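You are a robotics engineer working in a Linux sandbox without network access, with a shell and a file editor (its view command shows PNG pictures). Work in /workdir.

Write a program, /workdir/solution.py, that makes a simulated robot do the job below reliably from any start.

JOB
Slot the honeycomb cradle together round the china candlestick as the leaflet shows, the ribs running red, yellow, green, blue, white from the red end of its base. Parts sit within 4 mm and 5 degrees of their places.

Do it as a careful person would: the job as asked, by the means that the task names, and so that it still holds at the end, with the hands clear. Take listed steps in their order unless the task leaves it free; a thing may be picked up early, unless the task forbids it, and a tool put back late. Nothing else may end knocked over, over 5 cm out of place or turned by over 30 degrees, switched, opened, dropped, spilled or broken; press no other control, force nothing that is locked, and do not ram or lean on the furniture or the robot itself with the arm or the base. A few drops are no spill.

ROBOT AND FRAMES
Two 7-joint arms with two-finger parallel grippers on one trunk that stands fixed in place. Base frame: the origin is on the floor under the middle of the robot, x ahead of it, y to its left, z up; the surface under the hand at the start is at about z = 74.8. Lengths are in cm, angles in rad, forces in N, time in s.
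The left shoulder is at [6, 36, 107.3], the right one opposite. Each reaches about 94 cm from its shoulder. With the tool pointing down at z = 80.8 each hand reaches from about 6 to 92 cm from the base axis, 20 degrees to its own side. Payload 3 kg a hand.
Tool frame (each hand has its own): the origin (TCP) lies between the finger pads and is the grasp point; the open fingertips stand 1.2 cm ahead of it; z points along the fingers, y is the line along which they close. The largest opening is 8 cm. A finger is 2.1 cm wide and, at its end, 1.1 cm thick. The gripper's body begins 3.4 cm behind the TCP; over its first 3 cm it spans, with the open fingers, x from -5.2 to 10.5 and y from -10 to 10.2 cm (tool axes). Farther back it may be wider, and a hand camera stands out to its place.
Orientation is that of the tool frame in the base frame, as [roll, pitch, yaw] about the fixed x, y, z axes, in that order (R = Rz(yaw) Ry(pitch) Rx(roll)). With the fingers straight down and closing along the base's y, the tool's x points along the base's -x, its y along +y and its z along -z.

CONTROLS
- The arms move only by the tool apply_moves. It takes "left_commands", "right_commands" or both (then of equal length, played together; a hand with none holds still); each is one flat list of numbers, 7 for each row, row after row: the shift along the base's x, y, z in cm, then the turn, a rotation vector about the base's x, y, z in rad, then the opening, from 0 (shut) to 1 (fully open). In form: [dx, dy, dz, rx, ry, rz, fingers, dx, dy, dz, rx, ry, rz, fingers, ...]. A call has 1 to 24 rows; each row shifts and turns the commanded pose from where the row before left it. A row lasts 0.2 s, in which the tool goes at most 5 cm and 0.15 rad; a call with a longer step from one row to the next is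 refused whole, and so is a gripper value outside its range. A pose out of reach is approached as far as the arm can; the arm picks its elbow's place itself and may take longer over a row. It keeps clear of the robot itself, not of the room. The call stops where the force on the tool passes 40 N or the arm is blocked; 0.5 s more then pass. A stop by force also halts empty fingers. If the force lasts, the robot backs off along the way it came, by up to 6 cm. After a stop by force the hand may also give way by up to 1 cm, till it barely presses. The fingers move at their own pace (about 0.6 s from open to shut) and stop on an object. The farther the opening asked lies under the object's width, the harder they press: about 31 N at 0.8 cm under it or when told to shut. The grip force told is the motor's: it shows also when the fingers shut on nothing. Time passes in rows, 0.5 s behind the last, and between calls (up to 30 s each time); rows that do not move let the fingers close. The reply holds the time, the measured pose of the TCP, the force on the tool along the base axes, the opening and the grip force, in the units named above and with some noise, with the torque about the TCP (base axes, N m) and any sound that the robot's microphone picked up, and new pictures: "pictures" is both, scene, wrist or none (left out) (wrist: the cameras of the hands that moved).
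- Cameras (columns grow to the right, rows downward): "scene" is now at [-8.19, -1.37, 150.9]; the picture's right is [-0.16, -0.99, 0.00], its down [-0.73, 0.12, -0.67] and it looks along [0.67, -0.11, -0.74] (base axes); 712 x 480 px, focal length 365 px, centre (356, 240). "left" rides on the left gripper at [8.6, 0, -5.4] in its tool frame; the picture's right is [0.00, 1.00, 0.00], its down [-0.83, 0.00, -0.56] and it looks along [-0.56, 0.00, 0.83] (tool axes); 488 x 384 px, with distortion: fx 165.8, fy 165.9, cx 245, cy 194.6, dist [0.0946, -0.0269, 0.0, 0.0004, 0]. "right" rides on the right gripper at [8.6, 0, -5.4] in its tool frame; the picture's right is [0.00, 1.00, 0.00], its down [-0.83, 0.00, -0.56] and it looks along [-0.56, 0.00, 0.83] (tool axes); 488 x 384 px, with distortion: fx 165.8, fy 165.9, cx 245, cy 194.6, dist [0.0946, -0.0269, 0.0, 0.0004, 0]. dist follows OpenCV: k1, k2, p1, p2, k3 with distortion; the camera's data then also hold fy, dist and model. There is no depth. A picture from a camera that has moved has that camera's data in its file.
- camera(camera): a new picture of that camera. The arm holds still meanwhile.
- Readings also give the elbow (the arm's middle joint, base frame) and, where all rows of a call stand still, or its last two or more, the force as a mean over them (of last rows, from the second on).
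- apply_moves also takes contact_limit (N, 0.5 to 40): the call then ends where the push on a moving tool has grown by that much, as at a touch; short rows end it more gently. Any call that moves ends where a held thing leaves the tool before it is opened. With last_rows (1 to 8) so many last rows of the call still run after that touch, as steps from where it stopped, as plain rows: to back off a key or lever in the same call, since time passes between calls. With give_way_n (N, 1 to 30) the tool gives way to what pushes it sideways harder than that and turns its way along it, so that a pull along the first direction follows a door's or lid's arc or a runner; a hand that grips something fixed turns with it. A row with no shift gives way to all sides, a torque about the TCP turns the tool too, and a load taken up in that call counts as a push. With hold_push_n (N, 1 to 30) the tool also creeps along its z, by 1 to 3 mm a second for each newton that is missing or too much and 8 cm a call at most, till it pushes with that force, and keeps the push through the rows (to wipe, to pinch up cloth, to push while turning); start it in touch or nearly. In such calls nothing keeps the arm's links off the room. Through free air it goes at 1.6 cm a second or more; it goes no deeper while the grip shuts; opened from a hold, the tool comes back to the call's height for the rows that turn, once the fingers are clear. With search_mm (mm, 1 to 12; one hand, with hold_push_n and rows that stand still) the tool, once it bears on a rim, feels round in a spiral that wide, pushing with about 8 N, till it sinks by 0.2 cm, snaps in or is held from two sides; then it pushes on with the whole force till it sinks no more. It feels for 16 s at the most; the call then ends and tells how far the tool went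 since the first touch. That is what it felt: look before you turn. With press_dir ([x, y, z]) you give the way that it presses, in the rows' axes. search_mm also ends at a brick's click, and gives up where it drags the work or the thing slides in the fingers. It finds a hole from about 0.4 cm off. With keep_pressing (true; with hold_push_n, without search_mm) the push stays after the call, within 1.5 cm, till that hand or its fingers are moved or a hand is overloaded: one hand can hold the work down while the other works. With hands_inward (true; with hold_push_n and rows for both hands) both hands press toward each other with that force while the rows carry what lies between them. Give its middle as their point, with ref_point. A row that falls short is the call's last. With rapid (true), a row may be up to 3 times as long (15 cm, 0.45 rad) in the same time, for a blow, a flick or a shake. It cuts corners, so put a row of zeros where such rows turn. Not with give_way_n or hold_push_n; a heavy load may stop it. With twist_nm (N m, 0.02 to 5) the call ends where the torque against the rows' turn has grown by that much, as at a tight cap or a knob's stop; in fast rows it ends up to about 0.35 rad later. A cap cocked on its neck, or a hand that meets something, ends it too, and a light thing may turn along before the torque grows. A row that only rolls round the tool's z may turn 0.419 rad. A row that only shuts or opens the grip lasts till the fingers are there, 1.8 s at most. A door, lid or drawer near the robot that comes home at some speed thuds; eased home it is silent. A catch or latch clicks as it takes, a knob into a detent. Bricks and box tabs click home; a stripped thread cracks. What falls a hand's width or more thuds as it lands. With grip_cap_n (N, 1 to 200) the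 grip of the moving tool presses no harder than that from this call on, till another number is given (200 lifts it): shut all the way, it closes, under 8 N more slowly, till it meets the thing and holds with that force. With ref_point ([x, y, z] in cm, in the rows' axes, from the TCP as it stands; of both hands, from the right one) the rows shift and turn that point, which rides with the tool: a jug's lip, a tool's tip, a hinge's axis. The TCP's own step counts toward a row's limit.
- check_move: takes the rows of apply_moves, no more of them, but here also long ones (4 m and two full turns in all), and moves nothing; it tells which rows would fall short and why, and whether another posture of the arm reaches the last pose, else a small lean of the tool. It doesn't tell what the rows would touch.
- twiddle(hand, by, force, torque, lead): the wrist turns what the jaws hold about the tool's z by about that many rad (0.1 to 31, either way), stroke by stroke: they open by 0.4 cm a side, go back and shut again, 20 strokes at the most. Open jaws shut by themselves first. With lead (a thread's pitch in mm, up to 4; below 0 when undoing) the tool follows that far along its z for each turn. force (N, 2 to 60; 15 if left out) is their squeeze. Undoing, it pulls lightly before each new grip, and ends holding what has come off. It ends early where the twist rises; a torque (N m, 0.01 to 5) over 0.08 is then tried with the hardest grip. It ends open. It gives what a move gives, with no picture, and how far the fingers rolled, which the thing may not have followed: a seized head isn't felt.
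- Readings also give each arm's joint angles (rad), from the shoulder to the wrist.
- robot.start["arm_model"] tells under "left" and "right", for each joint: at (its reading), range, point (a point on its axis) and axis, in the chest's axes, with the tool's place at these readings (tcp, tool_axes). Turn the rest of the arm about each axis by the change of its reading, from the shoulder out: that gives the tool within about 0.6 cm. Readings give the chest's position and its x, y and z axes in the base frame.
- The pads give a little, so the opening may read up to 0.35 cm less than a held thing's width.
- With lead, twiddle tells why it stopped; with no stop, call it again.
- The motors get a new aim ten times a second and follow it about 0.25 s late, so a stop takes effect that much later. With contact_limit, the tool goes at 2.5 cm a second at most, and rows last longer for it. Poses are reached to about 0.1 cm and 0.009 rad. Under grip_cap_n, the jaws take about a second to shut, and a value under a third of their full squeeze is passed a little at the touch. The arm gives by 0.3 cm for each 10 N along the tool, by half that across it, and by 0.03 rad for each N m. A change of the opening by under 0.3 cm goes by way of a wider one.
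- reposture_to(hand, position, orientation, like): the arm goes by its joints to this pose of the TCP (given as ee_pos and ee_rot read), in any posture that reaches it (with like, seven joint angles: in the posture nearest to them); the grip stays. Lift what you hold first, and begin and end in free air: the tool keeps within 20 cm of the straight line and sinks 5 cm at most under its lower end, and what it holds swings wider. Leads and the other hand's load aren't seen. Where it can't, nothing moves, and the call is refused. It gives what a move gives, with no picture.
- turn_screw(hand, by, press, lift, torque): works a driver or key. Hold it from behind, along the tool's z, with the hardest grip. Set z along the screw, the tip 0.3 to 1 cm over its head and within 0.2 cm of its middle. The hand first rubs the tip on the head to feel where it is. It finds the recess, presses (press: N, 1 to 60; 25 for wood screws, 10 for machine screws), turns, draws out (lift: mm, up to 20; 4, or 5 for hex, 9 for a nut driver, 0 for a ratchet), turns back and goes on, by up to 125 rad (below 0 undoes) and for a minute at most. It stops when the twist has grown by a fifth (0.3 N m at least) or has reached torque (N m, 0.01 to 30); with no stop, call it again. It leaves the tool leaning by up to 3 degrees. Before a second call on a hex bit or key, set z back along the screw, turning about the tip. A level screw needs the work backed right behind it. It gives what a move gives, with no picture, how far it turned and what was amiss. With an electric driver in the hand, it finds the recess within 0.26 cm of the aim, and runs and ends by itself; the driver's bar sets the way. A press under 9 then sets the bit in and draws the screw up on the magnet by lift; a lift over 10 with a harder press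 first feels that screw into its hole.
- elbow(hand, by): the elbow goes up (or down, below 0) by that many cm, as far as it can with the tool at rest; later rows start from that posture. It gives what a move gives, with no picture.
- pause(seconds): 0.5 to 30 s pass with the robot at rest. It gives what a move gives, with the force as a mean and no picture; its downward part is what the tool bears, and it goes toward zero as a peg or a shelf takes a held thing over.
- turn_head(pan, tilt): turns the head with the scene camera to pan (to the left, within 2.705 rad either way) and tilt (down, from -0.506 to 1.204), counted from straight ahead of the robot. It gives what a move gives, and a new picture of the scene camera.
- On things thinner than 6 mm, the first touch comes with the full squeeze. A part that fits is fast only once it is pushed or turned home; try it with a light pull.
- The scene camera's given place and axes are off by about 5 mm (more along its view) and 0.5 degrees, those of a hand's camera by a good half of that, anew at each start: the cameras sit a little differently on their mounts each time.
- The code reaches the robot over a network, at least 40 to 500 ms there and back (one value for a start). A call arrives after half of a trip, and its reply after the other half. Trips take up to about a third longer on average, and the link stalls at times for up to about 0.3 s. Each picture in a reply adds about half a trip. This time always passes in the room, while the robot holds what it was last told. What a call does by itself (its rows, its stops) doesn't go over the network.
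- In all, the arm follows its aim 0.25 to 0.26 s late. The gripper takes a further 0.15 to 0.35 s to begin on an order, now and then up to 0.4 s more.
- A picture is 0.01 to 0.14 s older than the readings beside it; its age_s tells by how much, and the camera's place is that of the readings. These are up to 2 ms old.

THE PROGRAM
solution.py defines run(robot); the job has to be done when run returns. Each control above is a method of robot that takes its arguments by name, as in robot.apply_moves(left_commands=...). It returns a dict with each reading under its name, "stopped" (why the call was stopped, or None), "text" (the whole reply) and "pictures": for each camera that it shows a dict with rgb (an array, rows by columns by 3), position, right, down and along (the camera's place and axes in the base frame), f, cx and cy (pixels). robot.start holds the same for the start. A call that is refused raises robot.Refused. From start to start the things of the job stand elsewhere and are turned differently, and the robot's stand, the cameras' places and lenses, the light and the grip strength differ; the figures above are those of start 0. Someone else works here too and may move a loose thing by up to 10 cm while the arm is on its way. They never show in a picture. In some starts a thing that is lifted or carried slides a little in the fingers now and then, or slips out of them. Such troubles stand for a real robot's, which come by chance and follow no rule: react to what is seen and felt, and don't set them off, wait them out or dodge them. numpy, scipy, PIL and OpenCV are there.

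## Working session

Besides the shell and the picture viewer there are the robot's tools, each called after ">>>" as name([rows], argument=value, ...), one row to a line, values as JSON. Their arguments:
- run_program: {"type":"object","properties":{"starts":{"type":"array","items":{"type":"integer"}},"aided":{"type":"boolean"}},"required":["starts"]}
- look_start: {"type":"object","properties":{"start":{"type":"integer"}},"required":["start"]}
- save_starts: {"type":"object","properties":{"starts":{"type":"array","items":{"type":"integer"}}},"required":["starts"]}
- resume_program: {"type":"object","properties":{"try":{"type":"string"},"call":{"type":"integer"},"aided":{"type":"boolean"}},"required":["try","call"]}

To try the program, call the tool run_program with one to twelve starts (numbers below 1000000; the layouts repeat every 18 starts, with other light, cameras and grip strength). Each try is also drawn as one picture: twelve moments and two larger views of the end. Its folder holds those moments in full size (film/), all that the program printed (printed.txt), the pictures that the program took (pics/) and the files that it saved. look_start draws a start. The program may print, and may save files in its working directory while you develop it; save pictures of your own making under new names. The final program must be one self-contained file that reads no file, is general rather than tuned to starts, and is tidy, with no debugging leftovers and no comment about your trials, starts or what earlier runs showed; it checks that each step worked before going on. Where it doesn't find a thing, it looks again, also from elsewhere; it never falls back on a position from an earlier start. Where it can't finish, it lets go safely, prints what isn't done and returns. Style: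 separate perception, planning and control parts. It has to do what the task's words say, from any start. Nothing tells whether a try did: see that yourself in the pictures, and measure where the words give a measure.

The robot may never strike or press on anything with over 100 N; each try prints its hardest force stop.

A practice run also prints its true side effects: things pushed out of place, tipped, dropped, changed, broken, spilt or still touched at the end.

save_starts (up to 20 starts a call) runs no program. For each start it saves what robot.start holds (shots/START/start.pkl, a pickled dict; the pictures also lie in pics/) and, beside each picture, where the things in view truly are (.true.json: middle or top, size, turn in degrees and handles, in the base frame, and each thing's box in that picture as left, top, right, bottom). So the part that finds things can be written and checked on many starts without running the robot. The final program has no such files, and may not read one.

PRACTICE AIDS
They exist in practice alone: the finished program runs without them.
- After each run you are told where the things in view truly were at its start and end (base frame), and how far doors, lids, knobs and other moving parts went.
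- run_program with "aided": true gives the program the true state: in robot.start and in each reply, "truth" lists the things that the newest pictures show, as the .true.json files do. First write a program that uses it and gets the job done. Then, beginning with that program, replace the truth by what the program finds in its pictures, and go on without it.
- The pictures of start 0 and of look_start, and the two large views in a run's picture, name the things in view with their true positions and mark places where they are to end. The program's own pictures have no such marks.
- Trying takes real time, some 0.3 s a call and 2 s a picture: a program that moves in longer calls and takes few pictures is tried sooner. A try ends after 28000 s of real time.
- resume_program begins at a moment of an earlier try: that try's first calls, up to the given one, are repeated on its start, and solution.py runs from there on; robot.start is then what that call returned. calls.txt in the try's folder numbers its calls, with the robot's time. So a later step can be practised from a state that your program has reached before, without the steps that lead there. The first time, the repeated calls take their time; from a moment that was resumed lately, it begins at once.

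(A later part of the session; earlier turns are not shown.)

```bash
cd /workdir; ls -la --time-style=full-iso runs runs/005_start5 | head -40; cat solution.py
```

```text
runs:
total 40
drwxr-xr-x 10 agent agent 4096 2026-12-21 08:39:14.764573659 +0000 .
drwxr-xr-x  8 agent agent 4096 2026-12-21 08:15:40.720514394 +0000 ..
drwxr-xr-x  4 agent agent 4096 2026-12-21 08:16:14.236515798 +0000 002_start0
drwxr-xr-x  4 agent agent 4096 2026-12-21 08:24:12.400535839 +0000 003_start0
drwxr-xr-x  4 agent agent 4096 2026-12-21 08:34:26.708561586 +0000 004_start0
drwxr-xr-x  4 agent agent 4096 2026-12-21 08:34:30.696561753 +0000 004_start18
drwxr-xr-x  4 agent agent 4096 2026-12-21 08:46:50.840592775 +0000 005_start10
drwxr-xr-x  4 agent agent 4096 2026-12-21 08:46:33.712592057 +0000 005_start13
drwxr-xr-x  4 agent agent 4096 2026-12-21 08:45:37.144589686 +0000 005_start17
drwxr-xr-x  4 agent agent 4096 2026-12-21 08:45:53.148590357 +0000 005_start5

runs/005_start5:
total 52304
drwxr-xr-x  4 agent agent    4096 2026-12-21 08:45:53.148590357 +0000 .
drwxr-xr-x 10 agent agent    4096 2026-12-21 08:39:14.764573659 +0000 ..
-rw-r--r--  1 agent agent    4855 1970-01-01 00:00:00.000000000 +0000 calls.txt
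drwxr-xr-x  2 agent agent    4096 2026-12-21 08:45:53.076590354 +0000 film
-rw-r--r--  1 agent agent 1522352 1970-01-01 00:00:00.000000000 +0000 film.png
-rw-r--r--  1 agent agent  571095 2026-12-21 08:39:39.701775419 +0000 l008_sv.pkl
-rw-r--r--  1 agent agent  571098 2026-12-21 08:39:41.620574785 +0000 l009_sv.pkl
-rw-r--r--  1 agent agent  571088 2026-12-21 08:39:44.077743884 +0000 l010_sv.pkl
-rw-r--r--  1 agent agent  571096 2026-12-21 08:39:46.936860287 +0000 l011_sv.pkl
-rw-r--r--  1 agent agent  571091 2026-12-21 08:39:49.344575109 +0000 l012_sv.pkl
-rw-r--r--  1 agent agent  571085 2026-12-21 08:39:51.830908530 +0000 l013_sv.pkl
-rw-r--r--  1 agent agent  571088 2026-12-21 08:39:56.482586134 +0000 l014_wall_pre.pkl
-rw-r--r--  1 agent agent  571263 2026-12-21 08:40:00.159202290 +0000 l015_wall_held.pkl
-rw-r--r--  1 agent agent  571189 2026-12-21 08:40:05.603502871 +0000 l016_wall_hover.pkl
-rw-r--r--  1 agent agent  571266 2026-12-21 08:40:10.023824414 +0000 l017_wall_in.pkl
-rw-r--r--  1 agent agent  571185 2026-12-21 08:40:14.722820466 +0000 l018_wall_after.pkl
-rw-r--r--  1 agent agent  571185 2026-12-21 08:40:18.278889964 +0000 l019_wall_pre.pkl
-rw-r--r--  1 agent agent  571257 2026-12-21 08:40:22.234161129 +0000 l020_wall_held.pkl
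-rw-r--r--  1 agent agent  571185 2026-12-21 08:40:28.713897520 +0000 l021_wall_hover.pkl
-rw-r--r--  1 agent agent  571268 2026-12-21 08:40:31.979218567 +0000 l022_wall_in.pkl
-rw-r--r--  1 agent agent  571182 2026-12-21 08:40:35.744730833 +0000 l023_wall_after.pkl
-rw-r--r--  1 agent agent  571189 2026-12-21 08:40:39.752577221 +0000 l024_lo_red_pre.pkl
-rw-r--r--  1 agent agent  571263 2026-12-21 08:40:42.888577353 +0000 l025_lo_red_held.pkl
-rw-r--r--  1 agent agent  571195 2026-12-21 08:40:48.053924121 +0000 l026_lo_red_hover.pkl
-rw-r--r--  1 agent agent  571684 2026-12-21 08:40:52.848577770 +0000 l027_lo_red_in.pkl
import numpy as np, pickle, json
from scipy.spatial.transform import Rotation as Rot
DOWN=np.array([[-1,0,0],[0,1,0],[0,0,-1.]])
def rz(a): return Rot.from_euler('z',a,degrees=True).as_matrix()
def ry(a): return Rot.from_euler('y',a,degrees=True).as_matrix()
def rx(a): return Rot.from_euler('x',a,degrees=True).as_matrix()
def T(p,R=np.eye(3)):
    M=np.eye(4);M[:3,:3]=R;M[:3,3]=p;return M
inv=np.linalg.inv
def up(M,dz): M=M.copy();M[2,3]+=dz;return M
class Bot:
    def __init__(s,robot):
        s.r=robot; s.st=dict(robot.start); s.g={'left':1.0,'right':1.0}; s.n=0
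        s.aim={h:s.pose(h) for h in s.g}; s.truth=robot.start.get('truth')
    def pose(s,h):
        return T(s.st[h+'_ee_pos'],Rot.from_euler('xyz',s.st[h+'_ee_rot']).as_matrix())
    def upd(s,o):
        s.st.update(o)
        if 'truth' in o: s.truth=o['truth']
        return o
    def rows(s,h,way,step):
        rows=[];A=s.aim[h]
        for B in way:
            d=B[:3,3]-A[:3,3]; w=Rot.from_matrix(B[:3,:3]@A[:3,:3].T).as_rotvec()
            n=int(max(1,np.ceil(np.linalg.norm(d)/step),np.ceil(np.linalg.norm(w)/0.14)))
            rows+=[list(d/n)+list(w/n)+[s.g[h]]]*n; A=B
        return rows
    def go(s,h,way,g=None,step=4.0,settle=0,tag='',free=True,**kw):
        if not isinstance(way,list): way=[way]
        if g is not None: s.g[h]=g/8
        rows=s.rows(h,way,step)+[[0]*6+[s.g[h]]]*settle
        while rows:
            o=s.upd(s.r.apply_moves(**{h+'_commands':[float(x) for r in rows[:24] for x in r]},**kw)); rows=rows[24:]
            if o['stopped']: break
        P=s.pose(h);B=way[-1]
        e=P[:3,3]-B[:3,3]; w=Rot.from_matrix(P[:3,:3]@B[:3,:3].T).as_rotvec()
        print(f"{o['time_s']:6.1f}",h[0],tag,np.round(B[:3,3],2),'err',np.round(e,2),np.round(w,3),'F',o.get(h+'_mean force',o[h+'_ft_force']),o[h+'_ft_torque'],'w',o[h+'_grip_width'],o[h+'_gripper_force'],'q',np.round(o[h+'_joint angles'],1),'STOP '+o['stopped'] if o['stopped'] else '',[l for l in o['text'].split('\n') if 'sound' in l or 'short' in l or 'heard' in l])
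        s.aim[h]=B.copy()
        if o['stopped']: s.aim[h]=T(P[:3,3],B[:3,:3]) if np.linalg.norm(w)<0.03 else P
        elif free and np.linalg.norm(e)>0.4: s.aim[h]=P
        elif free and settle: s.aim[h][:3,3]+=0.3*e
        return o
    def grip(s,h,g,**kw):
        return s.go(h,s.aim[h],g=g,tag='grip',free=False,**kw)
    def pic(s,c,name):
        o=s.r.camera(camera=c); s.truth=o.get('truth')
        p=o['pictures'][c]; s.n+=1
        pickle.dump({'pic':p,'st':{k:v for k,v in s.st.items() if k not in('pictures',)},'truth':o.get('truth')},open(f'{c[0]}{s.n:03d}_{name}.pkl','wb'))
        return p
    def find(s,name,near=None):
        L=[t for t in s.truth if name in t['name']]
        if near is not None: L.sort(key=lambda t:np.linalg.norm(np.array(t['centre'])-near))
        return L
COL=['red','yellow','green','blue','white']
def reach(h,M):
    D=M[:3,3]-20.7*M[:3,2]-np.array([6,36 if h=='left' else -36,107.3]); a=D@M[:3,2]
    return np.hypot(np.sqrt(D@D-a*a)-8.8,a)
def run(robot):
    b=Bot(robot)
    T0=list(b.truth)
    g=[t for t in T0 if t['name']=='green-taped lower rib'][0]['centre']
    bx,by=g[0]+1.8,g[1]-21.9
    C=T([bx,by,76.4],rz(-90))
    park={'left':T([bx-8,by+30,101],DOWN),'right':T([bx-8,by-32,101],DOWN)}
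    for h in park: b.go(h,park[h],settle=1,tag='park')
    b.pic('scene','start')
    def look(h,p,yaw=0,tilt=0,name='sv'):
        M=T(p,rz(yaw)@ry(-tilt)@DOWN)
        while reach(h,M)>70.5: M[0,3]-=0.5
        b.go(h,M,settle=1,tag='look'); b.pic(h,name)
    for h,s in (('right',-1),('left',1)):
        look(h,[bx+2,by+s*29,95])
        look(h,[bx+15,by+s*25,96])
        look(h,[bx+8,by+s*18,96],yaw=-s*75)
        look(h,[bx+2,by+s*4,93],yaw=-s*30)
        look(h,[bx-2,by+s*6,95],tilt=-25)
        look(h,[bx+8,by+s*20,94],yaw=s*45)
        b.go(h,park[h])
    def tr(name,near):
        t=b.find(name,near)
        return (t[0]['centre'],t[0]['yaw'],t[0]['tilt']) if t else None
    def transfer(h,name,P,G,Q,height,hover,lift_z,stop_above=0.0,open_w=1.8,tag=''):
        print('=====',name)
        pick=P@G; place=Q@G
        b.go(h,[up(pick,lift_z-P[2,3]),up(pick,3.5)],g=open_w,settle=1,tag='pre'); b.pic(h,tag+'_pre')
        b.go(h,pick,step=1.0,settle=2,tag='down',free=False)
        b.grip(h,0); b.pic(h,tag+'_held')
        print('   truth',tr(name,pick[:3,3]))
        b.go(h,up(pick,2),step=1.0,tag='lift')
        b.go(h,[up(pick,lift_z-P[2,3]),up(place,lift_z-Q[2,3]),up(place,hover)],settle=1,tag='hover'); b.pic(h,tag+'_hover')
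        exp=(b.pose(h)@inv(G)@[0,0,height/2,1])[:3]
        print('   expect',exp.round(2),'truth',tr(name,exp))
        o=b.go(h,up(place,stop_above),step=0.5,contact_limit=8,settle=2,tag='insert',free=False)
        b.pic(h,tag+'_in')
        b.grip(h,open_w)
        b.go(h,up(b.aim[h],8),step=2,settle=1,tag='clear'); b.pic(h,tag+'_after')
        exp=(Q@[0,0,height/2,1])[:3]
        print('   target',exp.round(2),'truth',tr(name,exp))
    def pose_of(t):
        c=t['centre']; y=t['yaw']
        return T([c[0],c[1],t['foot_top_z'][0]],rz(y))
    def grasp(a,hh,tilt=0,flip=False):
        return T([a,0,hh],ry(-tilt)@(rz(180) if flip else np.eye(3))@DOWN)
    # walls: part x = -Y
    walls=sorted([t for t in T0 if 'wall' in t['name']],key=lambda t:t['centre'][0])
    for w,side in zip(walls,(5,-5)):
        G=grasp(-2.25,8.5)
        transfer('left','wall',pose_of(w),G,C@T([0,side,0]),9.2,3.0,86,tag='wall')
    for k,c in enumerate(COL):
        t=[t for t in T0 if t['name']==c+'-taped lower rib'][0]
        if k in (0,1): G=grasp(-3.3,4.7); st=1.3
        else: G=grasp(-6.9,4.1,22,True); st=0.0
        if k==2:
            M=b.aim['left']; b.go('left',[T(park['left'][:3,3],rz(-90)@DOWN),T(park['left'][:3,3],rz(-170)@DOWN)])
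        transfer('left',c+'-taped lower',pose_of(t),G,C@T([-9+4.5*k,0,0],rz(90)),5,10.0,87.5,st,tag='lo_'+c)
    b.go('left',[T(park['left'][:3,3],rz(-90)@DOWN),park['left']])
    # candlestick
    t=[t for t in T0 if 'cand' in t['name']][0]
    P=T(t['centre'],rz(-90)); G=T([-10.2,0,0.3],rz(180)@DOWN); Q=C@T([0,0,5]); h='right'
    pick=P@G; place=Q@G
    b.go(h,[up(pick,14),up(pick,6)],g=6,settle=1,tag='pre'); b.pic(h,'cs_pre')
    b.go(h,pick,step=1.5,settle=2,free=False); b.grip(h,0); b.pic(h,'cs_held')
    b.go(h,up(pick,3),step=0.7,settle=4,tag='lift'); print(tr('cand',None))
    b.go(h,[up(pick,11.5),up(place,8.5)],step=2,settle=3,tag='hover'); b.pic(h,'cs_hover'); print(tr('cand',None))
    b.go(h,up(place,0.0),step=0.4,contact_limit=6,settle=2,tag='insert',free=False); b.pic(h,'cs_in'); print(tr('cand',None))
    b.grip(h,b.st[h+'_grip_width']+0.5); print(tr('cand',None))
    b.go(h,up(b.aim[h],10),step=1,settle=1,tag='clear'); b.pic(h,'cs_after'); print('target',Q[:3,3],tr('cand',None))
    for k,c in enumerate(COL):
        t=[t for t in T0 if t['name']==c+'-taped upper rib'][0]
        transfer('right',c+'-taped upper',pose_of(t),grasp(0,4.5),C@T([-9+4.5*k,0,5],rz(90)),5.2,5.0,88,tag='up_'+c)
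    b.go('right',park['right'])
    rails=sorted([t for t in T0 if 'rail' in t['name']],key=lambda t:t['centre'][0])
    for r,side in zip(rails,(2.8,-2.8)):
        P=pose_of(r)
        if P[1,0]>0: P=P@T([0,0,0],rz(180))
        for a,ti in ((-3,0),(-6,0),(-8,10),(-10,20),(-10.3,30),(-10.3,40)):
            G=grasp(a,2.7,ti,ti>0)
            if reach('left',P@G)<71: break
        if ti>0: b.go('left',[T(park['left'][:3,3],DOWN),T(park['left'][:3,3],rz(70)@DOWN)])
        transfer('left','rail',P,G,C@T([0,side,8.3]),3.6,3.0,90,tag='rail')
    b.go('left',park['left'])
    b.pic('scene','end')
```

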